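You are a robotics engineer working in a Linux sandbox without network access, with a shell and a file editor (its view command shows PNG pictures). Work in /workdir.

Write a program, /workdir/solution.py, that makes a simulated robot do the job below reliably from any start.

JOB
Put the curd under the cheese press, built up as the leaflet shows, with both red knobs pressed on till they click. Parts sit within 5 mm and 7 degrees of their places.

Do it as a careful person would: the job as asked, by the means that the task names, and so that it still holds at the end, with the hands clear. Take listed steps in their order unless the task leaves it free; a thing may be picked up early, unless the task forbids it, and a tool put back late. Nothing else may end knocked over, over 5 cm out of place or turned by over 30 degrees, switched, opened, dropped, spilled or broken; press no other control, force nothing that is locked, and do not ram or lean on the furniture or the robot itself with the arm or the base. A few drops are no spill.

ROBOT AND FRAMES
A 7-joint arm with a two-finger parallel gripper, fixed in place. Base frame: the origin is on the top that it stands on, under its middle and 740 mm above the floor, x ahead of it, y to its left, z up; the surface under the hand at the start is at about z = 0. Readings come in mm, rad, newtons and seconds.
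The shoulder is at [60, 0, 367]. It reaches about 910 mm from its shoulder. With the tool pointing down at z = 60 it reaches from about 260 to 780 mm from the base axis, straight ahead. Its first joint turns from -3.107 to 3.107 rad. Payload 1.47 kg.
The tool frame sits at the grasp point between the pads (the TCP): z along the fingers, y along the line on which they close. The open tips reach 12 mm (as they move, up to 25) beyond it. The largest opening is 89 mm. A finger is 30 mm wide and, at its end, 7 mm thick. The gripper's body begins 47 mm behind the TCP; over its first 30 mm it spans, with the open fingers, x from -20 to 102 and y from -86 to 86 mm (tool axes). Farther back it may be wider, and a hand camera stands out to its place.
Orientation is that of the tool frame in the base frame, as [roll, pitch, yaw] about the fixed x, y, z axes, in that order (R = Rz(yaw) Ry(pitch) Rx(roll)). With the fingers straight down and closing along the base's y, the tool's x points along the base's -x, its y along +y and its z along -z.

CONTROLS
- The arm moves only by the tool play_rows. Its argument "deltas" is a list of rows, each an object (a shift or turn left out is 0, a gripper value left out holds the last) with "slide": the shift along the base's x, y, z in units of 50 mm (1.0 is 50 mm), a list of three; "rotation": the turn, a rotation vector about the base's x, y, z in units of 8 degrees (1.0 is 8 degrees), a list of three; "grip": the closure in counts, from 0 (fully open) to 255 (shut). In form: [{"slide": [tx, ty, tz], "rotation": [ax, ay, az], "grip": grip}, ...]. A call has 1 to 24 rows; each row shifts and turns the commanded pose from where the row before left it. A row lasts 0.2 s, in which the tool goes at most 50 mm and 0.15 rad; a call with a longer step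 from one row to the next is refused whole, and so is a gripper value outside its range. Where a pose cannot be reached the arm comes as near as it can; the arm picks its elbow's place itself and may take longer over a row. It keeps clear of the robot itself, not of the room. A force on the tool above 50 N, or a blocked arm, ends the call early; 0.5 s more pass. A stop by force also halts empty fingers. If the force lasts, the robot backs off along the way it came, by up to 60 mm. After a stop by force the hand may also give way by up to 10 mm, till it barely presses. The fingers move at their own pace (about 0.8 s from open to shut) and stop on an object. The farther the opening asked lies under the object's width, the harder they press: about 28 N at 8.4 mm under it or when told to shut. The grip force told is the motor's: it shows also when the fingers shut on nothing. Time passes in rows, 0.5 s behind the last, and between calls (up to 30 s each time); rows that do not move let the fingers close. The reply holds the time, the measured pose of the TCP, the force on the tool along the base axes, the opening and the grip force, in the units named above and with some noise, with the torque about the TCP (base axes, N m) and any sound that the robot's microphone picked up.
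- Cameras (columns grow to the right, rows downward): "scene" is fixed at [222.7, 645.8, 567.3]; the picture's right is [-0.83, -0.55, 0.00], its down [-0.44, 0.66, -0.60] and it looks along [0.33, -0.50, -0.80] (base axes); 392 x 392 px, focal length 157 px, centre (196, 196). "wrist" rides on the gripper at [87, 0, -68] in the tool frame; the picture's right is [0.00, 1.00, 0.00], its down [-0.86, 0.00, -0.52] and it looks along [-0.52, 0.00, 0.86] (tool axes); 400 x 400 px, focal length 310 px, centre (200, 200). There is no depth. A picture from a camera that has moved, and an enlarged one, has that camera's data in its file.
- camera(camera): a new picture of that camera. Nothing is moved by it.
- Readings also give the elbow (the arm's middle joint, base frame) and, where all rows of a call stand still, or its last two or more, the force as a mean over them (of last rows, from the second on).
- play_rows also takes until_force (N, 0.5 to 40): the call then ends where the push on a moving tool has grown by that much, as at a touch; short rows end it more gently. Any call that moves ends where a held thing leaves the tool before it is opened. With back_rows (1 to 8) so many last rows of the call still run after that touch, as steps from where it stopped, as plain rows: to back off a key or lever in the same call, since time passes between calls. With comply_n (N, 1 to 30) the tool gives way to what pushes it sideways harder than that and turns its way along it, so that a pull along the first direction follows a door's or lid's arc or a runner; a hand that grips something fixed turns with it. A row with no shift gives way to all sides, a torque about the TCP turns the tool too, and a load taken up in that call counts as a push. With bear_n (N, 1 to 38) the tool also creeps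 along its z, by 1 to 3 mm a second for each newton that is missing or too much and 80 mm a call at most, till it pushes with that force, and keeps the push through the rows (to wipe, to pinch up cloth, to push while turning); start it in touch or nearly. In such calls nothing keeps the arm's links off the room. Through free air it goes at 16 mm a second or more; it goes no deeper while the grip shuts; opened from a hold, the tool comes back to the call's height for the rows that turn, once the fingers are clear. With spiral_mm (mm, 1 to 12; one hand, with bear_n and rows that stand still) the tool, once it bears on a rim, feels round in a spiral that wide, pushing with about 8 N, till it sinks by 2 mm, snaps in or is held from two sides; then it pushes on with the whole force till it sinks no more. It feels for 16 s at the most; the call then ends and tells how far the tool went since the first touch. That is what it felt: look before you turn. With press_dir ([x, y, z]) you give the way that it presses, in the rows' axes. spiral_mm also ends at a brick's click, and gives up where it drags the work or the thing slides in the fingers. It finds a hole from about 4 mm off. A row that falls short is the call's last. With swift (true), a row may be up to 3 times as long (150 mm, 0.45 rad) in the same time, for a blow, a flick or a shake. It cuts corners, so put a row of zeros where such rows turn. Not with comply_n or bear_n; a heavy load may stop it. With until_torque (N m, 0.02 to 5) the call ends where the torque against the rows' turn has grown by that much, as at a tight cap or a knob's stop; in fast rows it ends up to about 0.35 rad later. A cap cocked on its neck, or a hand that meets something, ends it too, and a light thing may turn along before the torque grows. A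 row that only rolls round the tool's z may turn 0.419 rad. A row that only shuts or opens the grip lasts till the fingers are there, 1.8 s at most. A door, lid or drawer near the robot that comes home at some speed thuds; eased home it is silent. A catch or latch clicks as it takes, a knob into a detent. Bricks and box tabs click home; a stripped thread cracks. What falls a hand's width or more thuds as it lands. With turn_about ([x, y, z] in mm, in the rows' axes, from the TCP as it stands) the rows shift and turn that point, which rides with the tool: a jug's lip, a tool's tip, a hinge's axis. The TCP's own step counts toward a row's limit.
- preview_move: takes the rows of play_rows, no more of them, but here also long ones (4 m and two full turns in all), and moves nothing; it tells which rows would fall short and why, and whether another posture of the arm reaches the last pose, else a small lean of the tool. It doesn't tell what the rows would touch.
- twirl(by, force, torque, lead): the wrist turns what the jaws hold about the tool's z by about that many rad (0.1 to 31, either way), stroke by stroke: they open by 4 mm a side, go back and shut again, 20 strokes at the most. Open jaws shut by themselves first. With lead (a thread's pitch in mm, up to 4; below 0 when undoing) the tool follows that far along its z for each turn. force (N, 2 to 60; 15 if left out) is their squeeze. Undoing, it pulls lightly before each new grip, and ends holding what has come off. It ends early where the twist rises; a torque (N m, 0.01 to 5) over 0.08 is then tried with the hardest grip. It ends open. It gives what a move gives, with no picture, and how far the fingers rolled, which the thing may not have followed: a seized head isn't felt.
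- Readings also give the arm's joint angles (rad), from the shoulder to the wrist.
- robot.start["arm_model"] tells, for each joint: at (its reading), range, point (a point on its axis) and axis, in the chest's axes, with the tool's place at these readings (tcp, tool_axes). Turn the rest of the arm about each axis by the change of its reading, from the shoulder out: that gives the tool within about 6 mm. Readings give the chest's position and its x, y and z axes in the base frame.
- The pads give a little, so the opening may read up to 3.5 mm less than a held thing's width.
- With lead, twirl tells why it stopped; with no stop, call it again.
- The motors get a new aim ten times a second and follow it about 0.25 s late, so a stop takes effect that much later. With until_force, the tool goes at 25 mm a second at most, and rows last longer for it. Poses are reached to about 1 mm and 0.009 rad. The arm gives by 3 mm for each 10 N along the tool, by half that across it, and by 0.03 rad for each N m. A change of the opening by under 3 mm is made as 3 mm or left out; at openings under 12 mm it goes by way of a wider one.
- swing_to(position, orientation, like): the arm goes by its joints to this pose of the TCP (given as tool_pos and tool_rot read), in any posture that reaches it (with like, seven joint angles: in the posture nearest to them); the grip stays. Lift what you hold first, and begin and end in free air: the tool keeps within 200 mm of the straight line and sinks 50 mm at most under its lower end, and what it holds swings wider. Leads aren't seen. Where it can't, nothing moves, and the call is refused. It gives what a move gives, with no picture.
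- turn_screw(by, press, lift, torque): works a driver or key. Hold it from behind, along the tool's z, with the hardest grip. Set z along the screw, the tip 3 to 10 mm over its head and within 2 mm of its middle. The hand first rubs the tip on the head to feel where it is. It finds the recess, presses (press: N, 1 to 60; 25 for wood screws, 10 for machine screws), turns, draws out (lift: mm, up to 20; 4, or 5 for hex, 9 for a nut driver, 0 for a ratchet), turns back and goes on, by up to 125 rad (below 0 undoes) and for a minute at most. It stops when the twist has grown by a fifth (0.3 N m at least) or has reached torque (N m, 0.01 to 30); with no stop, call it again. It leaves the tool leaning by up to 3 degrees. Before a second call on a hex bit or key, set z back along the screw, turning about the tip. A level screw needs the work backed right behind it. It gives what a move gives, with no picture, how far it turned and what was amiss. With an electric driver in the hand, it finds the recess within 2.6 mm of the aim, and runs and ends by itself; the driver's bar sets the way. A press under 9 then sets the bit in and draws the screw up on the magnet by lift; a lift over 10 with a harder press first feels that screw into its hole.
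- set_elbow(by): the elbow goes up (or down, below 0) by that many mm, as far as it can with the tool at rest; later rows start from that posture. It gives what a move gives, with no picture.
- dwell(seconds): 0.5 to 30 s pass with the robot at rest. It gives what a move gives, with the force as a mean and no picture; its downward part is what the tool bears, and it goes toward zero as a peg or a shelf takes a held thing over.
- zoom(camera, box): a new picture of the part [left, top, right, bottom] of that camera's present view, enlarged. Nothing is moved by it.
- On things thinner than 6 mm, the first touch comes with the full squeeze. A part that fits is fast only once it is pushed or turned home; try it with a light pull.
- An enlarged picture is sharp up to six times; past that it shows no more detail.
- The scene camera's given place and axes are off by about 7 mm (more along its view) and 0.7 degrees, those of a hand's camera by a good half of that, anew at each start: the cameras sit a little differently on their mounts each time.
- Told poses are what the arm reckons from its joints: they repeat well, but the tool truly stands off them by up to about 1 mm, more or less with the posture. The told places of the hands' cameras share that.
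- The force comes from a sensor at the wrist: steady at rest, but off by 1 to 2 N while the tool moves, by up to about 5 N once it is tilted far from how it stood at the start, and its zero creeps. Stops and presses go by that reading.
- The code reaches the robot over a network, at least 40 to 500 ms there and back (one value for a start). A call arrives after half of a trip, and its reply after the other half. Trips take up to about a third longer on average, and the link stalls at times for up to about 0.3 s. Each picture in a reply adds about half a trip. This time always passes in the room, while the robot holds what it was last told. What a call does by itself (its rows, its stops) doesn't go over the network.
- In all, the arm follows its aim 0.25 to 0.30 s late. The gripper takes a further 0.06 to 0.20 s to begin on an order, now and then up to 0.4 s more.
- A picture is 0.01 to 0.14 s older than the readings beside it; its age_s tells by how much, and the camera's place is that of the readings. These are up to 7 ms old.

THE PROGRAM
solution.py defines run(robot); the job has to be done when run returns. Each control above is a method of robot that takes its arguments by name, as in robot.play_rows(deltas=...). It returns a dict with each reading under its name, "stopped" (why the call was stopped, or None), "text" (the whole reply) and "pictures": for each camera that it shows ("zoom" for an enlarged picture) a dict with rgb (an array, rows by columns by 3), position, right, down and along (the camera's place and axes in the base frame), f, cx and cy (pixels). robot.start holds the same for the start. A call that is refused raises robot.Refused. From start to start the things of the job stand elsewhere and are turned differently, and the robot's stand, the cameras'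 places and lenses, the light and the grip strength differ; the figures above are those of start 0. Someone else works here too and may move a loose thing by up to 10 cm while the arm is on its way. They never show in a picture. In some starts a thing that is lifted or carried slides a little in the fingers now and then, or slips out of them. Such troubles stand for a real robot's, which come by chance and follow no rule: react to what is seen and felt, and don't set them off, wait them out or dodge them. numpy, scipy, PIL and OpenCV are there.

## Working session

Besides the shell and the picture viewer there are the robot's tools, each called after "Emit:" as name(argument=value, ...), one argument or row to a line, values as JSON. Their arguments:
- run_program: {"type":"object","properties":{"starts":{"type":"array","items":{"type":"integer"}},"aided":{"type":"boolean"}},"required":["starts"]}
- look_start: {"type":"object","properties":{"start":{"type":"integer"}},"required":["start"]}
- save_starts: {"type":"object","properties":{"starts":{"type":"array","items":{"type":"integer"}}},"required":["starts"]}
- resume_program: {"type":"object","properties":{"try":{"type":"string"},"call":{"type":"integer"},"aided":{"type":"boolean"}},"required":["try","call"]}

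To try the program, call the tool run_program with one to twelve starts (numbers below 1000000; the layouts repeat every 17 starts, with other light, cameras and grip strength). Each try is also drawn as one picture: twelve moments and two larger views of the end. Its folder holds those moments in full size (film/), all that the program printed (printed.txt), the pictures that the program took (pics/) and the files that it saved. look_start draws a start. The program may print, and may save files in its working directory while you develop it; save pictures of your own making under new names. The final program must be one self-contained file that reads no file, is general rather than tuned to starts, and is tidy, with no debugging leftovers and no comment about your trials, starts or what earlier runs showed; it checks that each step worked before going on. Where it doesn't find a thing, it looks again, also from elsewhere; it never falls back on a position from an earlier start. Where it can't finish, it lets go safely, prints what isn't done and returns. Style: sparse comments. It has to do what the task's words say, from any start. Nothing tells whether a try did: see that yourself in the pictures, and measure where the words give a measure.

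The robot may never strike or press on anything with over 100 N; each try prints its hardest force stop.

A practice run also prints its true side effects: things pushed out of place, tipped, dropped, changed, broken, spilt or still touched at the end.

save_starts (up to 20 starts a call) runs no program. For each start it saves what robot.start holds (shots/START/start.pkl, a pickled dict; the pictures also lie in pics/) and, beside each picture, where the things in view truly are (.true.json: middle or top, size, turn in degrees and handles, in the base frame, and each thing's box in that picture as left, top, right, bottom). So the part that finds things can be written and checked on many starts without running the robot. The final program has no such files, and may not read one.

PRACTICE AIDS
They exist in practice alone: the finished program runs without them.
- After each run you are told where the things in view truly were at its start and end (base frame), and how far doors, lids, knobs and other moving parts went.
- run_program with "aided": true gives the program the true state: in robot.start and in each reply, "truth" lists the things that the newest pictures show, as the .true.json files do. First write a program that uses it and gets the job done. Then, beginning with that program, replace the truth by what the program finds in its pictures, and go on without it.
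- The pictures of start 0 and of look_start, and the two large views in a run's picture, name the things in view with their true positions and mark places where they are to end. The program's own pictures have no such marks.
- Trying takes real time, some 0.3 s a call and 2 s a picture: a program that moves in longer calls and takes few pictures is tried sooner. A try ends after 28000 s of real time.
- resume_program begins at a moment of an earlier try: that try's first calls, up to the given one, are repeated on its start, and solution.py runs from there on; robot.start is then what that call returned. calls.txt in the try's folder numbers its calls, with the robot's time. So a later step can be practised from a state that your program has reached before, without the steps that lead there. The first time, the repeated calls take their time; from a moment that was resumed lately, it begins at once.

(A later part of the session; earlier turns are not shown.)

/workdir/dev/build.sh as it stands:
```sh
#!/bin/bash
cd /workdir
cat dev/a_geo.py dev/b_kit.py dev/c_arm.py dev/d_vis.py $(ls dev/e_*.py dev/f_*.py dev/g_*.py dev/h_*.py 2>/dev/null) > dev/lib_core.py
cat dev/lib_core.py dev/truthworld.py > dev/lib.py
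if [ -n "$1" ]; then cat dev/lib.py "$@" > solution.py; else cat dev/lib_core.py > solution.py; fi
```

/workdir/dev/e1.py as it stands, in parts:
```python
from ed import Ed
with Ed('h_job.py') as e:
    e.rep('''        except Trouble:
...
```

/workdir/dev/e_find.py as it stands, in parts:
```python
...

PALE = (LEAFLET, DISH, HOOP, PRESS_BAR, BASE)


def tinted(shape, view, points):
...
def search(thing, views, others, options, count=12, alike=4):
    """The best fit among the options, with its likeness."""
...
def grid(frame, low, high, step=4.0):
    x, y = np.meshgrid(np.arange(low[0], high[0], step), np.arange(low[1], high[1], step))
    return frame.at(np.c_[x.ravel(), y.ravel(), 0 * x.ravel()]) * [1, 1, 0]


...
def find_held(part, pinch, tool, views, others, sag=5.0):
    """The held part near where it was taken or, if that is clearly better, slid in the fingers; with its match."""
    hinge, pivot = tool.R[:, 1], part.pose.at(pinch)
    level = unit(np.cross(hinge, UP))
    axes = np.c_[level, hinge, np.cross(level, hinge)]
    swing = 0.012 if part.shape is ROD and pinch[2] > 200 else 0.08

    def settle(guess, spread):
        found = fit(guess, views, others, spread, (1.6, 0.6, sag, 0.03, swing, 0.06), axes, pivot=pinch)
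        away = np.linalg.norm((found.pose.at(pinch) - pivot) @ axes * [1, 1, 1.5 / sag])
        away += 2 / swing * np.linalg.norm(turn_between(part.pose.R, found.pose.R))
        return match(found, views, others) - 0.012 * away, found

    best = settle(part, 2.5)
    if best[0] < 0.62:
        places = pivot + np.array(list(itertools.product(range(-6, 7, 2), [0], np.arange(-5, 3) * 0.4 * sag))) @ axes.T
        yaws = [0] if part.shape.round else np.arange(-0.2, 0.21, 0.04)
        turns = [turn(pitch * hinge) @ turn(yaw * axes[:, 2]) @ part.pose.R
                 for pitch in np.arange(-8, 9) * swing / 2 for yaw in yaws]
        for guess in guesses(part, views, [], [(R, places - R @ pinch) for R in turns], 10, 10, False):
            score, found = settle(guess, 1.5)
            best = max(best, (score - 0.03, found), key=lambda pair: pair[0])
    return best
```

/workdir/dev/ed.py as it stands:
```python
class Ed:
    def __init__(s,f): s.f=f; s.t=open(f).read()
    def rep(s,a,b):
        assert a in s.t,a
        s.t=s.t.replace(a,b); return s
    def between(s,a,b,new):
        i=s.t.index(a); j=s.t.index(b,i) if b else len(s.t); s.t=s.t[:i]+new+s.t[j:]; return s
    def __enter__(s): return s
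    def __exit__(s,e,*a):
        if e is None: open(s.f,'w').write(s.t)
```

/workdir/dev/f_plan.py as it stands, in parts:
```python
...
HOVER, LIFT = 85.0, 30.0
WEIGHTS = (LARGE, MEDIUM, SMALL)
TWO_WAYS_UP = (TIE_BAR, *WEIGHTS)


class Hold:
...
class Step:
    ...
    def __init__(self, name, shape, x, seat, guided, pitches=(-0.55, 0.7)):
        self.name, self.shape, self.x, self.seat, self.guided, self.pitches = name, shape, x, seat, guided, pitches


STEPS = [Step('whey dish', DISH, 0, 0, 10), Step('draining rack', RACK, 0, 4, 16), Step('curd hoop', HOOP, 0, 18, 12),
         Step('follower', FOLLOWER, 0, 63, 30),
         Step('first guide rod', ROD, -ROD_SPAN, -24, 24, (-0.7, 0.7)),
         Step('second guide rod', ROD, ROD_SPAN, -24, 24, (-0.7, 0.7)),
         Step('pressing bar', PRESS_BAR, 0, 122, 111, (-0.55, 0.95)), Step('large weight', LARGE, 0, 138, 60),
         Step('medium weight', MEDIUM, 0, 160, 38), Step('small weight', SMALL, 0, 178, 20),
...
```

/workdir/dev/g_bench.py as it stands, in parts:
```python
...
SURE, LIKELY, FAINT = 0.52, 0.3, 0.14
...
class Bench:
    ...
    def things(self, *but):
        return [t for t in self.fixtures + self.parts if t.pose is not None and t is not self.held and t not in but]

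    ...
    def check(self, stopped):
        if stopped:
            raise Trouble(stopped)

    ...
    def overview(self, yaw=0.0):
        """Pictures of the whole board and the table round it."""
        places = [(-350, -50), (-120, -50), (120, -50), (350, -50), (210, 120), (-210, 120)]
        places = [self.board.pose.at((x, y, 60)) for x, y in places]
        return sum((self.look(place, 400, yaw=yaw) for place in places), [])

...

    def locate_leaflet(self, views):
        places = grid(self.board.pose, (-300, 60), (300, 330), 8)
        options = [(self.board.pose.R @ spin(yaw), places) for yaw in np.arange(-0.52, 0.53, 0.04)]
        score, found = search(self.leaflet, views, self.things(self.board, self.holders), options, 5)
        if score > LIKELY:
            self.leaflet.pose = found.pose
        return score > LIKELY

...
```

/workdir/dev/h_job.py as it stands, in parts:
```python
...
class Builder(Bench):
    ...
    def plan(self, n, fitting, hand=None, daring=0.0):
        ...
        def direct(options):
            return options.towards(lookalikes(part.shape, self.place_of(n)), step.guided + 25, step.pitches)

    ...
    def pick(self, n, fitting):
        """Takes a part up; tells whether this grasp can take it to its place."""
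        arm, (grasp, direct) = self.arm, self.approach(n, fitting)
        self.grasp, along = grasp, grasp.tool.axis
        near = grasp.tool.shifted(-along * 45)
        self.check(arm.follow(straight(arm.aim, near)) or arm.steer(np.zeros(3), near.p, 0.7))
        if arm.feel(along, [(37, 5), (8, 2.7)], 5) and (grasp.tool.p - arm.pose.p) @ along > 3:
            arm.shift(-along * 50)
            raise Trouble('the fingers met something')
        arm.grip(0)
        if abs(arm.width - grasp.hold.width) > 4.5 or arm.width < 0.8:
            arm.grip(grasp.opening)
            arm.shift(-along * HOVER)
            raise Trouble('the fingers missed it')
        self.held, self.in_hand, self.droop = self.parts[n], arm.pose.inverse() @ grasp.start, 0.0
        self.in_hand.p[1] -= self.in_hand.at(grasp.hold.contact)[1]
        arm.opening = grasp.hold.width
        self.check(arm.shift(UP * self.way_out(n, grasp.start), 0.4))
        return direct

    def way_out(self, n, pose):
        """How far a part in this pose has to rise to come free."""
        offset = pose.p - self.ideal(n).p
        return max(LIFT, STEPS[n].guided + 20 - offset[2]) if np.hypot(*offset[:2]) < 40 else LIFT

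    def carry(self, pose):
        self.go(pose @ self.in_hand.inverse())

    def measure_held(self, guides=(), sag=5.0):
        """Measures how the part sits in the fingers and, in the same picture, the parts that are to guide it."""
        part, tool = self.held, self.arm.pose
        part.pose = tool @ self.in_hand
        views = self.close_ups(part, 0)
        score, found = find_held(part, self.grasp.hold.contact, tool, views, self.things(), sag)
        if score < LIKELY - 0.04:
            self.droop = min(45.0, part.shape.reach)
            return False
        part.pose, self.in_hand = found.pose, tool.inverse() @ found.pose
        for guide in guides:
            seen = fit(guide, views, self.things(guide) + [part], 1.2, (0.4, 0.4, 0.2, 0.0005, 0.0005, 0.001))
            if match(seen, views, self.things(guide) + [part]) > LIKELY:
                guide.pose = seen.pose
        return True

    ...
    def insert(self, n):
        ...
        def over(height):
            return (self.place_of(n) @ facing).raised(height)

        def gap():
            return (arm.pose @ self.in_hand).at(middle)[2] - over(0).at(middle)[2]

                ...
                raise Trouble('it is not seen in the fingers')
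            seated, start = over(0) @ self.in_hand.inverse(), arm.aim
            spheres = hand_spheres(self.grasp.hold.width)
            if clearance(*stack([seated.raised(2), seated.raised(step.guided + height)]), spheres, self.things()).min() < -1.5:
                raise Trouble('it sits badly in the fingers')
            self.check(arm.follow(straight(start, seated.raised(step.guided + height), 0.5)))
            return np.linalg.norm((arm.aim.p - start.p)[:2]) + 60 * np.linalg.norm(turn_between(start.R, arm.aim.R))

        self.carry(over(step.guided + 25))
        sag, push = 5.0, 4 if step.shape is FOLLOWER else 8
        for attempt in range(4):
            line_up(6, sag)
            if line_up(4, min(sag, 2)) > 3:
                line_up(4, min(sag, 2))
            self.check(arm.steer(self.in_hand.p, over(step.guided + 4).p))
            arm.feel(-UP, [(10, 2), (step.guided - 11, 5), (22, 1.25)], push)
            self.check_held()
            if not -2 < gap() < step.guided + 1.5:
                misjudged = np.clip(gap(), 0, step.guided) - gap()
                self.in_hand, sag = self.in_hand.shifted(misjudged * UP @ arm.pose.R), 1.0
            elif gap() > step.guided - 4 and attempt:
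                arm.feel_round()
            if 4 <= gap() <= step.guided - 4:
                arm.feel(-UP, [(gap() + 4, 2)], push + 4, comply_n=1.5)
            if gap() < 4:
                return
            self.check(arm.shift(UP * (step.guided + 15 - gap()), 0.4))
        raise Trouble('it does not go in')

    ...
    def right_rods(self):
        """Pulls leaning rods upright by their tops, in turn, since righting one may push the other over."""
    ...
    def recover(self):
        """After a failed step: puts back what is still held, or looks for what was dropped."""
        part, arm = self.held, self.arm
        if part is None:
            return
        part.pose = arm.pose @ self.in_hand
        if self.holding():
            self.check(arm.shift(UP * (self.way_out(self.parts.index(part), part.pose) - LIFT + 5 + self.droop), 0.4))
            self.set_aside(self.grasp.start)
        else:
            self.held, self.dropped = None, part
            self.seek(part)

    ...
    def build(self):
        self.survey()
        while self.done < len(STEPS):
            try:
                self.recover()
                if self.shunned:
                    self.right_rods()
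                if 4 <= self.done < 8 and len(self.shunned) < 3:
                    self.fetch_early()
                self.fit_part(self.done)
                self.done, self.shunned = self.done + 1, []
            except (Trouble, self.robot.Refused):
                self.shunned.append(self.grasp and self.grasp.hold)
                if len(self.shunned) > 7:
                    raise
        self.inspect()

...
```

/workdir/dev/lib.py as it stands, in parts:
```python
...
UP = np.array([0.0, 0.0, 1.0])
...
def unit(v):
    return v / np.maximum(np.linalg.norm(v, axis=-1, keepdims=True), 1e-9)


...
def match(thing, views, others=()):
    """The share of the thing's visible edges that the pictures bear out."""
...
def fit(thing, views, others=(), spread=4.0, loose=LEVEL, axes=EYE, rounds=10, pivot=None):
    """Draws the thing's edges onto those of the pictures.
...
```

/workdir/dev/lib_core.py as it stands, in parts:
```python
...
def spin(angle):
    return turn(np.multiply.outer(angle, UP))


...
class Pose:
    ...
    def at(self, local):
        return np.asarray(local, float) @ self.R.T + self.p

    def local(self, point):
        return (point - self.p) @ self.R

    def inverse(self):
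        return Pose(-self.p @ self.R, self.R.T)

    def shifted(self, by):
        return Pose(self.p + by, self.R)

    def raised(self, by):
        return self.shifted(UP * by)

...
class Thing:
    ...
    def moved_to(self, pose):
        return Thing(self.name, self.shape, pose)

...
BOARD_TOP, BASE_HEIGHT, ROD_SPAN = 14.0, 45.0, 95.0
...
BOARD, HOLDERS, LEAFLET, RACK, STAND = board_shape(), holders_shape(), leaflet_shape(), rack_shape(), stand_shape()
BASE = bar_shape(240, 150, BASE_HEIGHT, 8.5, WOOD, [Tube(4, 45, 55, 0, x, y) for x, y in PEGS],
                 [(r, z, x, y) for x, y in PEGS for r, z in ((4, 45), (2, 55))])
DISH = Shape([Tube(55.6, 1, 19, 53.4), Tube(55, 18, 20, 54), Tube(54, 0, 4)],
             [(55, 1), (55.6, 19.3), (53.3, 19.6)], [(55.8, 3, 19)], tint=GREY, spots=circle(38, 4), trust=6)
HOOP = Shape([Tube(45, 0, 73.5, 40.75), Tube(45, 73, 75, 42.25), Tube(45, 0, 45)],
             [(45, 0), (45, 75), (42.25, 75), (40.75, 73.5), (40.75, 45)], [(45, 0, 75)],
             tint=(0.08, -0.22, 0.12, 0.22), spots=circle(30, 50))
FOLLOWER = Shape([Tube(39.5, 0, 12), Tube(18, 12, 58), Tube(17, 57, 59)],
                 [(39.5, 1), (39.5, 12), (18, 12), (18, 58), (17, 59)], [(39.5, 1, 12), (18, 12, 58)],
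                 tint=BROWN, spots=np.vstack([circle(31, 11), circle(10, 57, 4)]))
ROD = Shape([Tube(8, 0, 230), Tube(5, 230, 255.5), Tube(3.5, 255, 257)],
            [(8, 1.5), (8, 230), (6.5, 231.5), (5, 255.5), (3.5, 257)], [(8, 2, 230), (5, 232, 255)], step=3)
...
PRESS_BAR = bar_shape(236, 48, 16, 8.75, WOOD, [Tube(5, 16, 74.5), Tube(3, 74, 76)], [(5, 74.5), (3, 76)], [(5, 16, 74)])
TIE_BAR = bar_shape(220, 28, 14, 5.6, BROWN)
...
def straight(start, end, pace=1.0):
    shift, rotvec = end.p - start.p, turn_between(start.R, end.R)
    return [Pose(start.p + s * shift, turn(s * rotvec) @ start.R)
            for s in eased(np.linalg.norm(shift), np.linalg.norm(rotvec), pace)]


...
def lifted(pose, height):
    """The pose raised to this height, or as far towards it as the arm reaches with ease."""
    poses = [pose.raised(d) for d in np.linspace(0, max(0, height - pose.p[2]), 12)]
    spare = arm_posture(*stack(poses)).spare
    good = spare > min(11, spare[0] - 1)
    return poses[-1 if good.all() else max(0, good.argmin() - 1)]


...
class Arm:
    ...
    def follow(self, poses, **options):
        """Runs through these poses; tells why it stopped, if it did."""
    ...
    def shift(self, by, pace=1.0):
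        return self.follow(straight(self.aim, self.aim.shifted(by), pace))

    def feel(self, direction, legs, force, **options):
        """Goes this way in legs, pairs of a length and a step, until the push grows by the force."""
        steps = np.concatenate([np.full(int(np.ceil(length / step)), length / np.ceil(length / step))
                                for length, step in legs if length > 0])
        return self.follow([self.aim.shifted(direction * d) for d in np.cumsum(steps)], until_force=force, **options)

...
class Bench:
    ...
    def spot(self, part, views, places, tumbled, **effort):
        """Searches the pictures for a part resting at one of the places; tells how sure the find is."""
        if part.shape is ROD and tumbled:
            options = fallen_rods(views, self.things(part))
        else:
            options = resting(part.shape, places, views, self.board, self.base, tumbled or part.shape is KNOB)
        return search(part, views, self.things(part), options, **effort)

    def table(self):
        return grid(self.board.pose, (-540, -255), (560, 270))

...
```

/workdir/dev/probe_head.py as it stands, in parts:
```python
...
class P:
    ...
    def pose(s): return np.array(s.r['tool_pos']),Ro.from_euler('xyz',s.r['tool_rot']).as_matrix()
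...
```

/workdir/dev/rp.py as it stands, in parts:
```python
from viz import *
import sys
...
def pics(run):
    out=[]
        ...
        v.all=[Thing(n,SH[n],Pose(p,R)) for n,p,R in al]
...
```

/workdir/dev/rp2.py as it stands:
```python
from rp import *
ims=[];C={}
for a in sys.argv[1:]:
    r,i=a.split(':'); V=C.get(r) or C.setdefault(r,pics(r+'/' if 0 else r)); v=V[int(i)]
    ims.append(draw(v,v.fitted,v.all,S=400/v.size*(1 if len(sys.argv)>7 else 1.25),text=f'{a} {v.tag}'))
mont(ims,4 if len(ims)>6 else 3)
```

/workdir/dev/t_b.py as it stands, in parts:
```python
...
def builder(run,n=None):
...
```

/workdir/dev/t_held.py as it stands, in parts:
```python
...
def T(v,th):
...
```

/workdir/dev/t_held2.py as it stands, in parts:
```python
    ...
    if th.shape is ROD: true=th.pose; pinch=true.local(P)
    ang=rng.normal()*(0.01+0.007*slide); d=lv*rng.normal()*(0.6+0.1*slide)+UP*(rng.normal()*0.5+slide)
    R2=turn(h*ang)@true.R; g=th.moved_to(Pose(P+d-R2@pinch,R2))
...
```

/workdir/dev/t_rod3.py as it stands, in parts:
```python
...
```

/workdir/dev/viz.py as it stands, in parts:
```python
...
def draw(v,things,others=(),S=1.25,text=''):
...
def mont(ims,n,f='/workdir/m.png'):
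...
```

View /workdir/m.png

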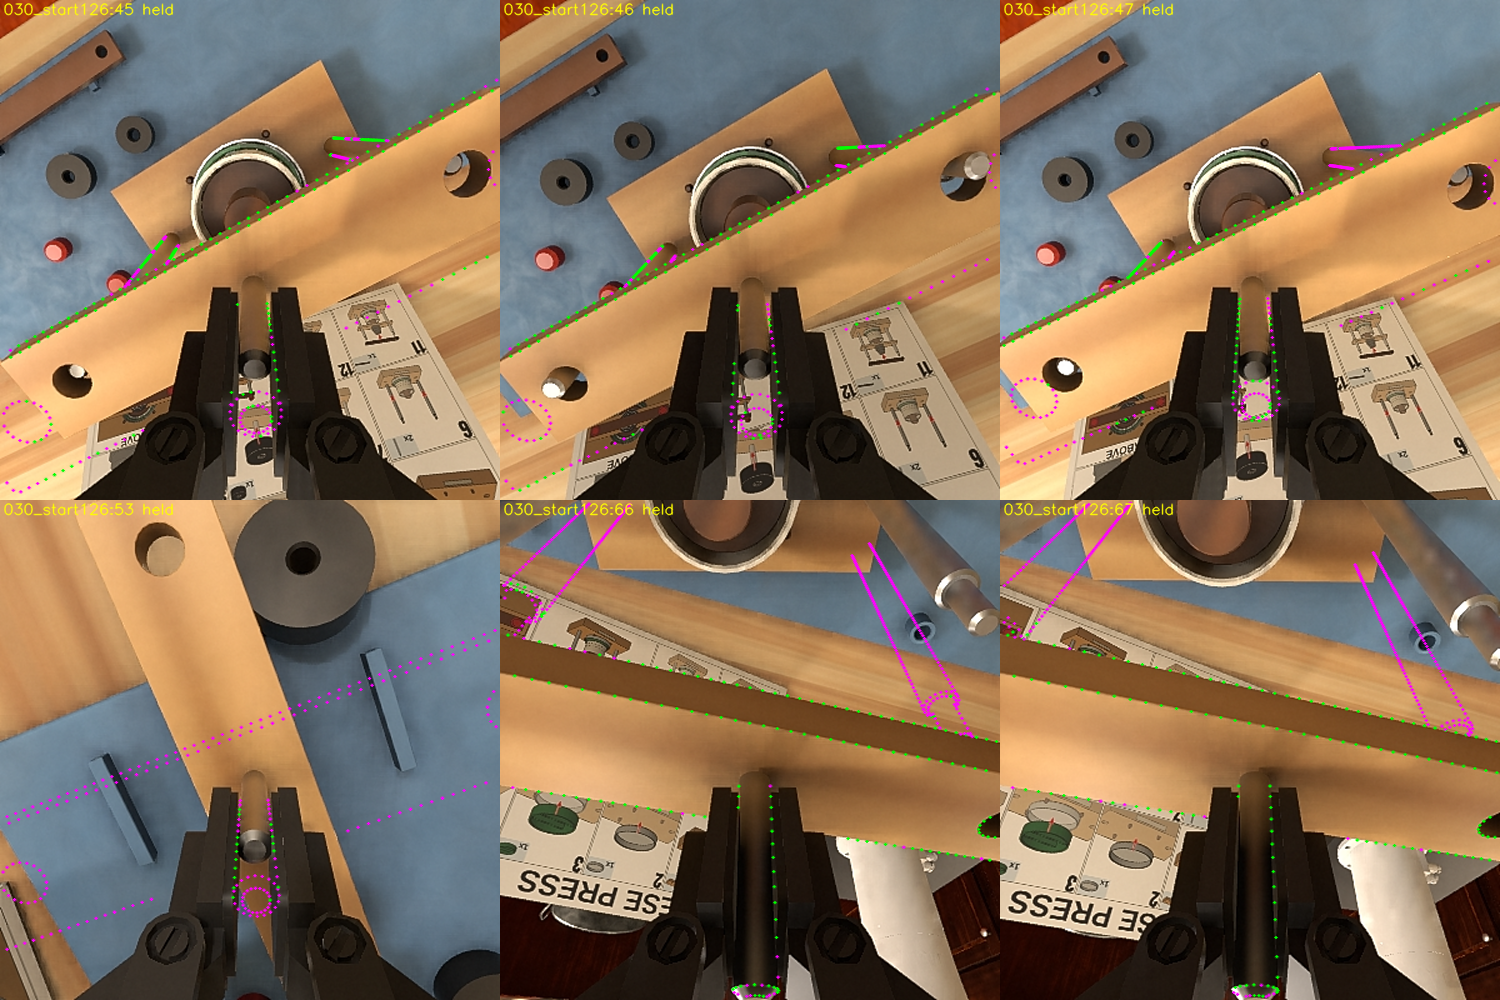

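```bash
cd /workdir/dev; mkdir -p bak2; cp [a-h]_*.py bak2/; python - <<'E'
from ed import Ed
with Ed('e_find.py') as e:
    e.rep("PALE = (LEAFLET, DISH, HOOP, PRESS_BAR, BASE)\n","PALE = (LEAFLET, DISH, HOOP, PRESS_BAR, BASE)\nLONG_SLIDE = {ROD: 30.0, PRESS_BAR: 30.0}\n")
    e.rep("""        away = np.linalg.norm((found.pose.at(pinch) - pivot) @ axes * [1, 1, 1.5 / sag])
""","""        x, y, z = (found.pose.at(pinch) - pivot) @ axes
        away = np.linalg.norm([x, y, max(1.5 * z / sag, -6)])
""")
    e.rep("""    best = settle(part, 2.5)
""","""    slides = np.arange(0, 1.5 * LONG_SLIDE.get(part.shape, 1), 6)
    best = max((settle(part.moved_to(part.pose.raised(-slide)), 2.5) for slide in slides), key=lambda pair: pair[0])
""")
E
./build.sh dev/z_dev.py
cat > t_held3.py <<'E'
from t_held import *
import time
V=pics('030_start126')
for i in range(45,53):
    v=V[i]; th=v.fitted[0]; c,t=T(v,th); pinch=th.pose.local(v.tp.at((0,0,10)))
    t0=time.time(); sc,f=find_held(th,pinch,v.tp,[v],[x for x in v.all if x is not th]); print(i,round(sc,2),f.middle-c,np.degrees(f.pose.tilt).round(1),t['tilt'],round(time.time()-t0,1))
E
python t_held3.py; python t_held2.py 0 rod pressing; python t_held2.py 30 rod pressing;  python t_held2.py 14 rod pressing
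```

```text
45 0.54 [-3.64 -6.74 29.65] 3.1 0 0.9
46 0.52 [-2.97 -5.03 29.16] 0.5 2 0.8
47 0.53 [-1.4  -4.46 21.44] 1.0 2 0.9
48 0.52 [-2.11 -5.11 21.61] 1.3 1 0.9
49 0.55 [-1.17 -4.51 20.66] 0.4 2 0.9
50 0.51 [-1.27 -4.67 20.46] 0.7 1 0.8
51 0.54 [-1.57 -3.85 19.37] 0.5 1 0.8
52 0.51 [-1.27 -3.84 18.96] 0.8 1 0.8
015_start3 22 first guide rod [ 3.14  2.1  -0.09] 1.1 1 0.47
first guide rod    10 [0.44 0.19 0.74 0.52 0.47] [3.78 0.6  1.42] 0.42
second guide rod   8 [0.22 0.58 0.5  0.59 0.58] [0.68 1.7  1.1 ] 0.54
pressing bar       8 [0.58 0.61 0.37 0.67 0.25] [0.99 1.07 0.57] 0.62
012_start9 19 first guide rod [ 2.05  1.64 28.87] 2.1 0 0.44
012_start9 21 first guide rod [ 2.56  2.16 28.17] 1.1 1 0.43
012_start9 26 second guide rod [36.93 42.18 31.26] 17.1 1 0.13
012_start9 28 second guide rod [-30.06 -47.61  25.21] 16.0 1 0.27
012_start9 33 pressing bar [ 7.61 -0.04 19.85] 3.7 0 0.45
015_start3 20 first guide rod [ 8.99  6.68 29.38] 4.9 0 0.37
015_start3 22 first guide rod [51.48 38.76  6.88] 17.3 1 0.18
015_start4 23 first guide rod [30.53 26.12 33.5 ] 12.5 0 0.27
015_start4 25 first guide rod [-33.94 -22.59  34.1 ] 11.5 1 0.29
015_start4 30 second guide rod [-25.32 -38.52  36.29] 12.1 0 0.33
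015_start4 32 second guide rod [ 4.88  6.26 29.32] 3.9 0 0.3
015_start4 37 pressing bar [-1.8   4.21 26.05] 23.2 0 0.17
015_start7 19 first guide rod [ 34.62 -46.75  39.37] 17.8 0 0.23
015_start7 21 first guide rod [-10.24  18.86  31.83] 4.0 1 0.41
015_start7 26 second guide rod [ 56.88 -53.35  46.94] 23.2 0 0.2
015_start7 28 second guide rod [-41.41  37.8   38.7 ] 15.2 1 0.28
015_start7 33 pressing bar [-3.8  -7.01 20.8 ] 2.9 1 0.46
015_start12 22 first guide rod [-12.51 -10.92  30.64] 4.8 0 0.41
015_start12 24 first guide rod [-15.08 -13.59  29.72] 5.8 1 0.36
015_start12 29 second guide rod [27.   61.72 42.7 ] 19.7 0 0.16
015_start12 31 second guide rod [-39.79 -91.21  54.19] 27.7 0 0.22
015_start12 38 pressing bar [ 3.87 -1.56 16.61] 1.0 0 0.5
015_start12 39 pressing bar [ 8.1  -4.13 23.1 ] 13.8 0 0.49
first guide rod    10 [27.91 29.25  7.68  0.34  0.46] [64.44 39.37 17.76] 0.18
second guide rod   8 [58.42 38.08 16.49  0.24  0.48] [99.51 54.19 27.67] 0.13
pressing bar       8 [ 4.53 17.53 10.64  0.42  0.53] [ 9.09 26.05 25.33] 0.17
012_start9 26 second guide rod [17.42 20.   14.26] 8.5 1 0.22
012_start9 28 second guide rod [-14.34 -19.4   14.7 ] 7.1 1 0.23
012_start9 33 pressing bar [2.79 0.08 9.12] 2.0 0 0.56
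015_start3 20 first guide rod [ 3.93  2.81 12.75] 2.6 0 0.44
015_start3 22 first guide rod [26.76 16.43 16.07] 8.4 1 0.21
015_start4 23 first guide rod [10.73  7.96 15.33] 6.6 0 0.27
015_start4 25 first guide rod [-17.01 -11.38   2.68] 5.7 1 0.3
015_start4 30 second guide rod [-13.53 -17.75   3.67] 5.5 0 0.31
015_start7 19 first guide rod [  7.31 -13.02  19.87] 7.4 0 0.27
015_start7 21 first guide rod [-2.46  3.85 -0.32] 0.7 1 0.5
015_start7 26 second guide rod [ 28.09 -26.27  17.26] 11.6 0 0.27
015_start7 28 second guide rod [-9.52  8.63  8.25] 5.3 1 0.25
015_start7 32 pressing bar [-2.8  -5.28 16.01] 2.0 1 0.46
015_start12 22 first guide rod [-2.99 -3.31 14.97] 1.4 0 0.38
015_start12 24 first guide rod [-6.81 -6.67 13.77] 2.9 1 0.29
015_start12 29 second guide rod [13.28 30.27 16.79] 9.5 0 0.22
015_start12 31 second guide rod [-20.75 -45.84  21.32] 13.6 0 0.28
015_start12 38 pressing bar [ 2.8  -1.05 12.18] 0.8 0 0.51
first guide rod    10 [10.54 10.05  3.42  0.36  0.49] [31.4  19.87  7.41] 0.21
second guide rod   8 [26.21 12.88  7.44  0.28  0.59] [50.32 21.32 13.55] 0.22
pressing bar       8 [1.83 5.26 0.78 0.53 0.61] [ 5.98 16.01  2.  ] 0.46
```

```bash
cd /workdir/dev; head -8 viz.py; grep -n "slides" lib.py; cat > t_held4.py <<'E'
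from t_held import *
V=pics('030_start126'); ims=[]
for i in (45,):
    v=V[i]; th=v.fitted[0]; c,t=T(v,th); pinch=th.pose.local(v.tp.at((0,0,10))); O=[x for x in v.all if x is not th]
    hinge=v.tp.R[:,1]; level=unit(np.cross(hinge,UP)); axes=np.c_[level,hinge,np.cross(level,hinge)]; print(axes)
    for sl in range(0,45,6):
        f=fit(th.moved_to(th.pose.raised(-sl)),[v],O,2.5,(1.6,.6,5,.03,.08,.06),axes,pivot=pinch); print(sl,round(match(f,[v],O),2),f.middle-c)
        ims.append(draw(v,[f],O,text=str(sl)))
mont(ims,4)
E
python t_held4.py
```

```text
from lib import *
import pickle,glob
np.set_printoptions(suppress=True,precision=2,linewidth=150)
def load(f):
    st,out=pickle.load(open(f,'rb')); V=[]
    for tag,pic,w,p,R in out:
        v=View(pic,None,w); v.tag=tag; v.rgb=pic['rgb']; v.tp=Pose(p,R); V.append(v)
    return st,truth_world(st['truth']),V
1041:    slides = np.arange(0, 1.5 * LONG_SLIDE.get(part.shape, 1), 6)
1042:    best = max((settle(part.moved_to(part.pose.raised(-slide)), 2.5) for slide in slides), key=lambda pair: pair[0])
[[ 0.47 -0.88  0.01]
 [ 0.88  0.47 -0.  ]
 [-0.    0.01  1.  ]]
0 0.54 [-3.64 -6.74 29.65]
6 0.45 [-3.33 -6.01 22.24]
12 0.35 [-3.25 -5.56 16.6 ]
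18 0.3 [-3.16 -5.76 12.3 ]
24 0.38 [-3.44 -6.44  6.8 ]
30 0.39 [-3.23 -5.83  3.49]
36 0.41 [-3.05 -4.89 -5.36]
42 0.05 [ -3.59  -6.86 -11.92]
```

View /workdir/m.png

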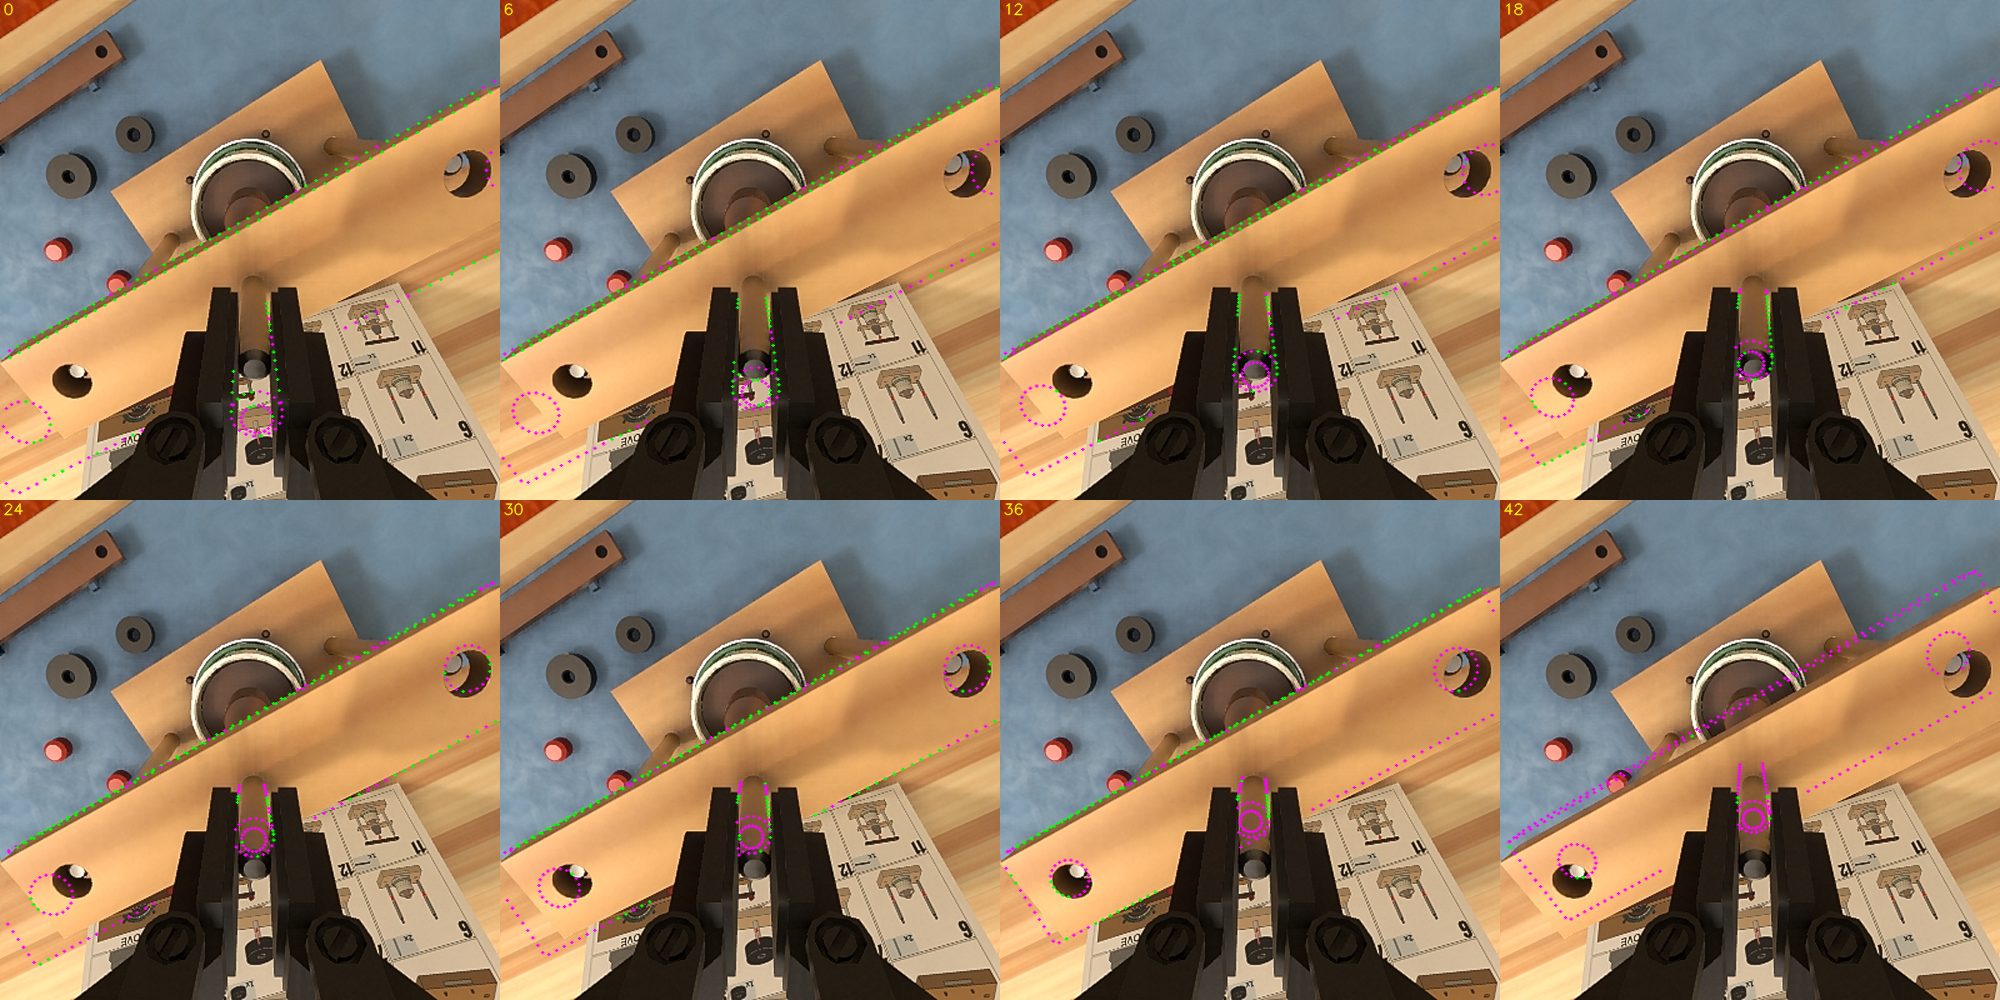

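```bash
cd /workdir/dev; python - <<'E'
from ed import Ed
with Ed('e_find.py') as e:
    e.between("    slides = np.arange(0, 1.5","    if best[0] < 0.62","    best = settle(part, 2.5)\n")
    e.rep("""        places = pivot + np.array(list(itertools.product(range(-6, 7, 2), [0], np.arange(-5, 3) * 0.4 * sag))) @ axes.T
""","""        heights = np.r_[np.arange(-5, 3) * 0.4 * sag, -np.arange(12, 1.4 * LONG_SLIDE.get(part.shape, 0), 2)]
        places = pivot + np.array(list(itertools.product(range(-6, 7, 2), [0], heights))) @ axes.T
""")
with Ed('t_held2.py') as e:
    e.rep("(0.01+0.007*slide)","(0.01+0.007*min(slide,6)*(0.2 if th.shape is ROD else 1))").rep("(0.6+0.1*slide)","(0.6+0.1*min(slide,6))")
E
./build.sh dev/z_dev.py
python t_held3.py; for s in 0 6 14 30; do echo == $s; python t_held2.py $s rod pressing; done
```

```text
45 0.54 [-3.64 -6.74 29.65] 3.1 0 1.3
46 0.56 [-0.19  0.49 -0.96] 1.5 2 1.3
47 0.57 [ 0.33 -0.4  -0.45] 2.1 2 1.3
48 0.55 [-0.07 -0.01 -1.14] 1.0 1 1.3
49 0.57 [ 0.39 -0.18 -0.86] 1.8 2 1.3
50 0.55 [-0.13 -0.02 -0.86] 1.2 1 1.3
51 0.57 [-0.36  0.73 -1.97] 1.4 1 1.3
52 0.54 [-0.3   0.46 -1.16] 1.2 1 1.2
== 0
015_start3 22 first guide rod [ 3.14  2.1  -0.09] 1.1 1 0.47
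first guide rod    10 [0.44 0.19 0.74 0.52 0.36] [3.78 0.6  1.42] 0.42
second guide rod   8 [0.22 0.58 0.5  0.59 0.45] [0.68 1.7  1.1 ] 0.54
pressing bar       8 [0.58 0.61 0.37 0.67 0.17] [0.99 1.07 0.57] 0.62
== 6
015_start3 22 first guide rod [4.17 2.82 3.21] 1.4 1 0.45
015_start4 25 first guide rod [-1.87 -1.56  3.89] 0.8 1 0.42
015_start7 19 first guide rod [ 1.32 -2.07  6.83] 2.0 0 0.62
015_start7 26 second guide rod [ 1.73 -1.37  7.46] 1.8 0 0.54
015_start12 31 second guide rod [-1.51 -2.54  6.2 ] 1.2 0 0.5
first guide rod    10 [1.67 3.84 0.91 0.48 0.39] [5.03 6.83 2.02] 0.39
second guide rod   8 [1.8  5.48 0.85 0.54 0.5 ] [2.95 7.49 1.77] 0.5
pressing bar       8 [0.53 0.84 0.56 0.61 1.04] [1.25 2.27 0.88] 0.56
== 14
012_start9 26 second guide rod [ 1.59  2.48 12.21] 2.0 1 0.51
015_start3 22 first guide rod [ 3.7   2.57 11.93] 1.3 1 0.42
015_start4 23 first guide rod [ 2.94  2.33 10.49] 2.3 0 0.44
015_start4 25 first guide rod [-2.15 -1.91 14.37] 0.9 1 0.42
015_start4 32 second guide rod [ 1.95  2.54 12.68] 1.1 0 0.54
015_start7 19 first guide rod [ 1.88 -2.97 10.07] 2.2 0 0.6
015_start7 26 second guide rod [ 2.63 -2.12 12.49] 2.0 0 0.55
015_start12 29 second guide rod [ 1.53  2.78 12.77] 1.3 0 0.52
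015_start12 31 second guide rod [-1.57 -2.56 14.4 ] 1.2 0 0.5
first guide rod    10 [ 1.84 11.58  0.86  0.46  0.42] [ 4.5  14.37  2.31] 0.38
second guide rod   8 [ 2.48 11.92  0.97  0.53  0.49] [ 3.38 15.5   2.02] 0.5
pressing bar       8 [0.62 0.46 0.41 0.58 1.12] [1.33 1.26 0.81] 0.53
== 30
015_start3 22 first guide rod [ 3.17  2.1  29.25] 1.1 1 0.43
015_start4 25 first guide rod [-2.53 -2.36 32.35] 1.0 1 0.46
015_start7 26 second guide rod [ 4.78 -4.02 25.71] 2.7 0 0.48
015_start12 29 second guide rod [ 1.06  2.18 29.46] 1.1 0 0.54
015_start12 31 second guide rod [-1.44 -2.24 29.81] 1.1 0 0.51
first guide rod    10 [ 1.43 30.32  0.75  0.49  0.4 ] [ 3.8  32.35  1.88] 0.43
second guide rod   8 [ 2.45 29.12  0.87  0.52  0.49] [ 6.25 30.33  2.69] 0.48
pressing bar       8 [0.63 0.83 0.51 0.54 0.91] [1.31 3.74 1.22] 0.48
```

```bash
cd /workdir/dev; python rp2.py 015_start4:22 015_start4:23 015_start7:25 015_start7:26 015_start12:28 015_start12:29 015_start3:21 015_start3:22
```

```text
(no output)
```

View /workdir/m.png

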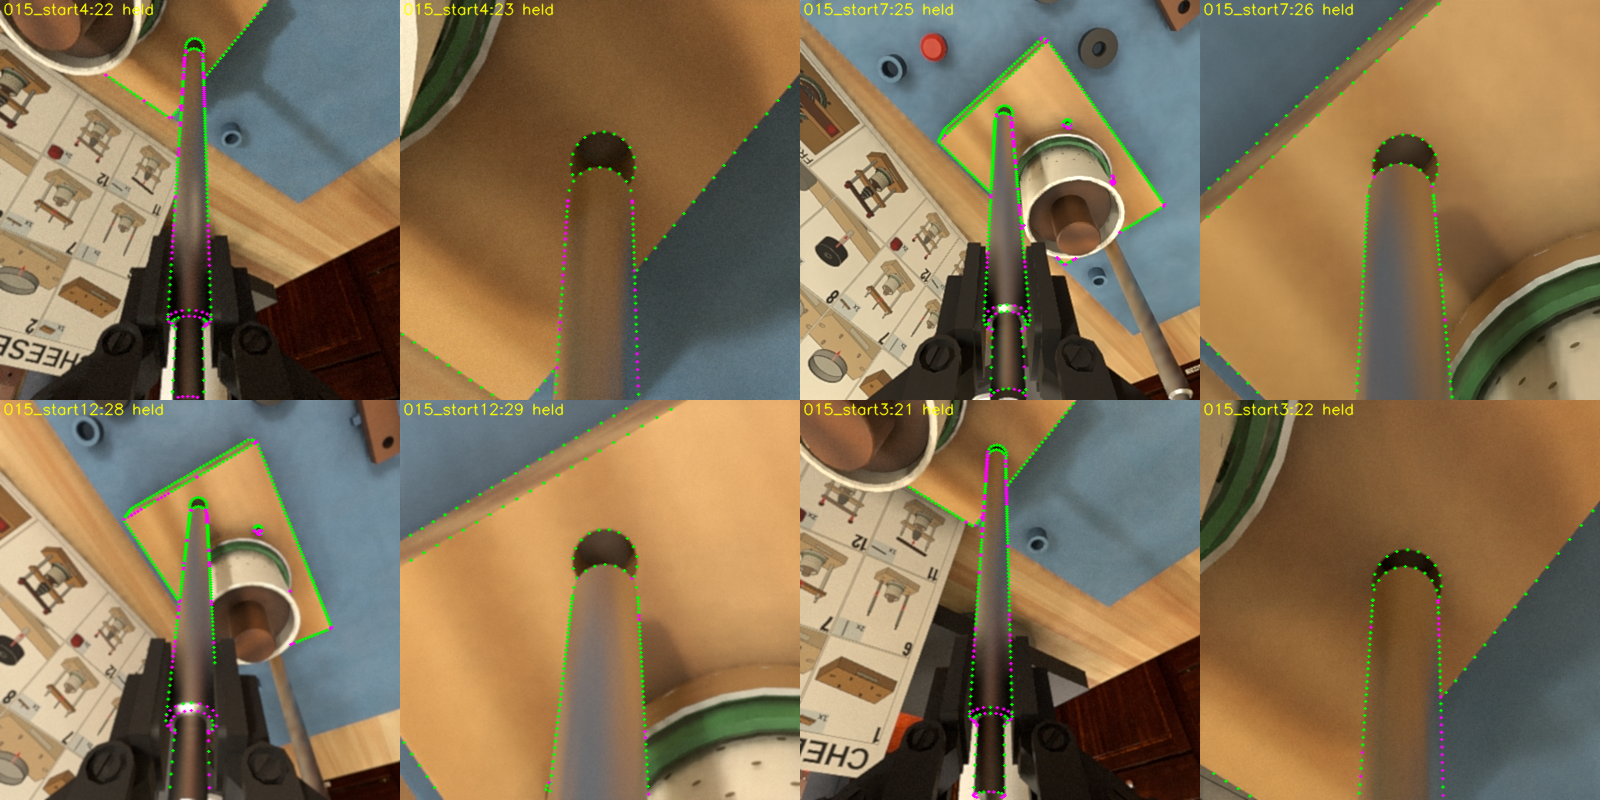

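```bash
cd /workdir/dev; python - <<'E'
from ed import Ed
with Ed('e_find.py') as e:
    e.rep("LONG_SLIDE = {ROD: 30.0, PRESS_BAR: 30.0}\n","")
    e.rep("max(1.5 * z / sag, -6)","max(1.5 * z / sag, -3)")
    e.rep("-np.arange(12, 1.4 * LONG_SLIDE.get(part.shape, 0), 2)]","-np.arange(12, 43 * (part.shape is PRESS_BAR), 2)]")
with Ed('f_plan.py') as e:
    e.rep("TWO_WAYS_UP = (TIE_BAR, *WEIGHTS)\n","TWO_WAYS_UP = (TIE_BAR, *WEIGHTS)\nDROOP = {ROD: 20.0, PRESS_BAR: 20.0}  # Extra room under the parts that can slide far in the fingers.\n")
    e.rep("""        self.name, self.shape, self.x, self.seat, self.guided, self.pitches = name, shape, x, seat, guided, pitches
""","""        self.name, self.shape, self.x, self.seat, self.guided, self.pitches = name, shape, x, seat, guided, pitches
        self.clear = guided + 25 + DROOP.get(shape, 0.0)
""")
with Ed('h_job.py') as e:
    e.rep("step.guided + 25, step.pitches)","step.clear, step.pitches)")
    e.rep("""        self.held, self.in_hand, self.droop = self.parts[n], arm.pose.inverse() @ grasp.start, 0.0
""","""        self.held, self.in_hand = self.parts[n], arm.pose.inverse() @ grasp.start
""")
    e.rep("""        arm.opening = grasp.hold.width
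        self.check(arm.shift(UP * self.way_out(n, grasp.start), 0.4))
""","""        arm.opening, self.droop = grasp.hold.width, DROOP.get(self.held.shape, 0.0)
        self.check(arm.shift(UP * max(LIFT, self.way_out(n, grasp.start)), 0.4))
""")
    e.rep("return max(LIFT, STEPS[n].guided + 20 - offset[2]) if np.hypot(*offset[:2]) < 40 else LIFT","return max(0.0, STEPS[n].guided + 20 - offset[2]) if np.hypot(*offset[:2]) < 40 else 0.0")
    e.rep("""        score, found = find_held(part, self.grasp.hold.contact, tool, views, self.things(), sag)
""","""        pinch = self.in_hand.local(self.grasp.hold.tool.local(self.grasp.hold.contact))
        score, found = find_held(part, pinch, tool, views, self.things(), sag)
""")
    e.rep("""        self.carry(over(step.guided + 25))
        sag, push = 5.0, 4 if step.shape is FOLLOWER else 8
""","""        def felt_at(height):
            self.in_hand = self.in_hand.shifted((height - gap()) * UP @ arm.pose.R)

        sag, push = 5.0, 4 if step.shape is FOLLOWER else 8
        if step.shape is ROD:
            # The camera sees a rod end on, so its height is felt on the base, beside the hole.
            self.carry(over(step.clear).shifted(-16 * self.base.pose.R[:, 1]))
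            if arm.feel(-UP, [(step.clear - step.guided - 12, 4), (20, 1.25)], 4):
                felt_at(step.guided)
                sag = 1.5
            self.check(arm.shift(UP * 14, 0.4))
        else:
            self.carry(over(step.clear))
""")
    e.rep("""                misjudged = np.clip(gap(), 0, step.guided) - gap()
                self.in_hand, sag = self.in_hand.shifted(misjudged * UP @ arm.pose.R), 1.0
""","""                felt_at(np.clip(gap(), 0, step.guided))
                sag = 1.0
""")
    e.rep("""            self.check(arm.shift(UP * (self.way_out(self.parts.index(part), part.pose) - LIFT + 5 + self.droop), 0.4))
""","""            height = arm.aim.p[2] + self.way_out(self.parts.index(part), part.pose) + 5 + self.droop
            self.check(arm.follow(straight(arm.aim, lifted(arm.aim, height), 0.4)))
""")
    e.rep("""                if self.shunned:
                    self.right_rods()
""","""                if len(self.shunned) % 3 == 2:
                    self.follow_base(self.parts[:self.done])
                if self.shunned:
                    self.right_rods()
""")
with Ed('g_bench.py') as e:
    e.rep("""    def locate_leaflet(self, views):
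""","""    def follow_base(self, built):
        \"\"\"Measures the base again; if it has been pushed, the built parts have gone along.\"\"\"
        base, views, others = self.base, self.overview(), self.things(self.base)
        places = grid(base.pose, (-100, -100), (101, 101)) + UP * BOARD_TOP
        options = [(base.pose.R @ spin(yaw), places) for yaw in np.arange(-0.5, 0.51, 0.025)]
        _, found = search(base, views, [], options, 4)
        if found and match(found, views, others) > max(LIKELY, match(base, views, others)) + 0.1:
            push = found.pose @ base.pose.inverse()
            for thing in [base] + built:
                thing.pose = push @ thing.pose

    def locate_leaflet(self, views):
""")
E
./build.sh dev/z_dev.py
python t_held3.py; for s in 0 6 30; do echo == $s; python t_held2.py $s pressing; done; grep -n "SEEK\|TROUBLE" ../runs/030_start126/log.txt | cut -c1-100; ls ../runs/030_start126/pics | grep wrist.png | tr '\n' ' '
```

```text
45 0.55 [-0.66 -0.14 -0.59] 0.6 0 1.0
46 0.58 [-0.19  0.49 -0.96] 1.5 2 1.0
47 0.59 [ 0.33 -0.4  -0.45] 2.1 2 1.1
48 0.58 [-0.07 -0.01 -1.14] 1.0 1 1.1
49 0.59 [ 0.39 -0.18 -0.86] 1.8 2 1.1
50 0.58 [-0.13 -0.02 -0.86] 1.2 1 1.1
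51 0.6 [-0.36  0.73 -1.97] 1.4 1 1.1
52 0.57 [-0.3   0.46 -1.16] 1.2 1 1.1
== 0
pressing bar       8 [0.62 0.54 0.37 0.67 0.15] [0.98 1.08 0.56] 0.61
== 6
pressing bar       8 [0.81 0.77 0.49 0.61 0.79] [1.34 2.07 0.83] 0.56
== 30
pressing bar       8 [0.68 0.53 0.39 0.59 0.78] [1.3  1.89 0.56] 0.54
10: 143.6   TROUBLE #87 stopped in row 3: the held thing left the tool; the commanded pose is now th
11: 143.6   SEEK whey dish
18: 172.2   TROUBLE #109 stopped in row 5: the held thing left the tool; the commanded pose is now t
19: 172.2   SEEK whey dish
32: 235.3   TROUBLE #158 it does not sit in its place ['<module>', 'run', 'build', 'fit_part']
49: 283.9   TROUBLE #191 stopped in row 3: the held thing left the tool; the commanded pose is now t
50: 283.9   SEEK draining rack
126: 604.2   TROUBLE #399 it does not go in ['build', 'fit_part', 'g', 'insert']
139: 709.9   TROUBLE #467 stopped in row 5: the held thing left the tool; the commanded pose is now 
140: 709.9   SEEK pressing bar
155: 855.0   SEEK pressing bar
166:1427.2   TROUBLE #790 it was not found ['seek', 'g', 'g', 'seek']
169:1458.5   SEEK pressing bar
179:1998.1   TROUBLE #1015 it was not found ['seek', 'g', 'g', 'seek']
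000_wrist.png 011_wrist.png 015_wrist.png 018_wrist.png 022_wrist.png 027_wrist.png 034_wrist.png 039_wrist.png 044_wrist.png 049_wrist.png 054_wrist.png 1021_wrist.png 1024_wrist.png 1027_wrist.png 1032_wrist.png 1035_wrist.png 1040_wrist.png 1105_wrist.png 113_wrist.png 140_wrist.png 228_wrist.png 526_wrist.png 618_wrist.png 621_wrist.png 624_wrist.png 627_wrist.png 631_wrist.png 635_wrist.png 694_wrist.png 697_wrist.png 700_wrist.png 705_wrist.png 708_wrist.png 712_wrist.png 772_wrist.png 775_wrist.png 778_wrist.png 781_wrist.png 784_wrist.png 788_wrist.png 879_wrist.png 882_wrist.png 885_wrist.png 890_wrist.png 893_wrist.png 898_wrist.png 948_wrist.png 951_wrist.png 954_wrist.png 957_wrist.png 960_wrist.png 965_wrist.png 
```

```bash
cd /workdir/dev; python - <<'E'
from ed import Ed
with Ed('e_find.py') as e:
    e.rep("    if best[0] < 0.62:\n","    if best[0] < 0.62 or part.shape is PRESS_BAR:\n")
E
./build.sh dev/z_dev.py
sed -n 153,168p ../runs/030_start126/log.txt | cut -c1-200
cat > t_fb.py <<'E'
from t_rod3 import *
from t_b import builder
run='030_start126'
for lo,hi,st in ((10,35,87),(610,640,521),(690,715,521),(770,790,521)):
    b=builder(run,st); V=views(run,b.mount,lo,hi); b.overview=lambda yaw=0:V; p0=b.base.pose; t0=time.time()
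    m0=match(b.base,V,b.things(b.base))
    b.follow_base(b.parts[:b.done]); print(b.done,b.base.pose.p-p0.p,np.degrees(b.base.pose.yaw-p0.yaw),m0,match(b.base,V,b.things(b.base)),time.time()-t0)
    if st>100:
        p=b.parts[6]; p.pose=None
        for tumbled in (False,True):
            t0=time.time(); s,f=b.spot(p,V,b.table(),tumbled,alike=6); print(tumbled,round(s,2),f and (f.middle,f.pose.axis),round(time.time()-t0))
mont([draw(v,[f,b.base],b.things(),S=1.2,text=str(v.n)) for v in V[:8]],3)
E
python t_fb.py
```

```text
 836.3    # 554 play_rows stopped in row 8: touch  F [0.0, 1.3, -0.7] w 9.6
 851.1   inserted [ 1.1 -1.5 -3.3] [-4.9  2.1  2.8]
 855.0   SEEK pressing bar
 928.9   confirm False pic68 like 0.28 err[-1.   1.9 -0.2] tilt 0.0/0
 985.6   confirm False pic69 like 0.12 err[-336.4 -291.2  -35.1] tilt 105.5/0
1037.5   confirm False pic70 like 0.30 err[-1.   1.9 -0.2] tilt 0.0/0
1122.9   confirm False pic71 like 0.28 err[-0.8  2.4 -0.1] tilt 0.0/0
1177.6   confirm False pic72 like 0.05 err[ 218.6 -238.2  -21. ] tilt 110.9/0
1226.4   travel None aside 80 #706
1226.4   confirm False pic73 like 0.05 err[ 244.2 -237.3  -21.1] tilt 110.7/0
1317.5   confirm False pic74 like 0.14 err[-1.9  4.3 -0.8] tilt 0.0/0
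1370.2   confirm False pic75 like 0.15 err[-1.9  4.3 -0.8] tilt 0.0/0
1427.2   confirm False pic76 like 0.26 err[20.5  4.4  0. ] tilt 0.0/0
1427.2   TROUBLE #790 it was not found ['seek', 'g', 'g', 'seek']
1444.0   standing 4 0.03->0.03 [  0.   0. 257.] pic78 like 0.01 err[-31.2  50.3  -1.4] tilt 0.0/0
1458.5   standing 4 0.04->0.04 [  0.   0. 257.] pic80 like 0.06 err[-32.3   6.7  -1.5] tilt 0.0/6
Still running in the background as job /tmp/bash_jobs.1000/dd029374d3c3 (pid 4586).
```

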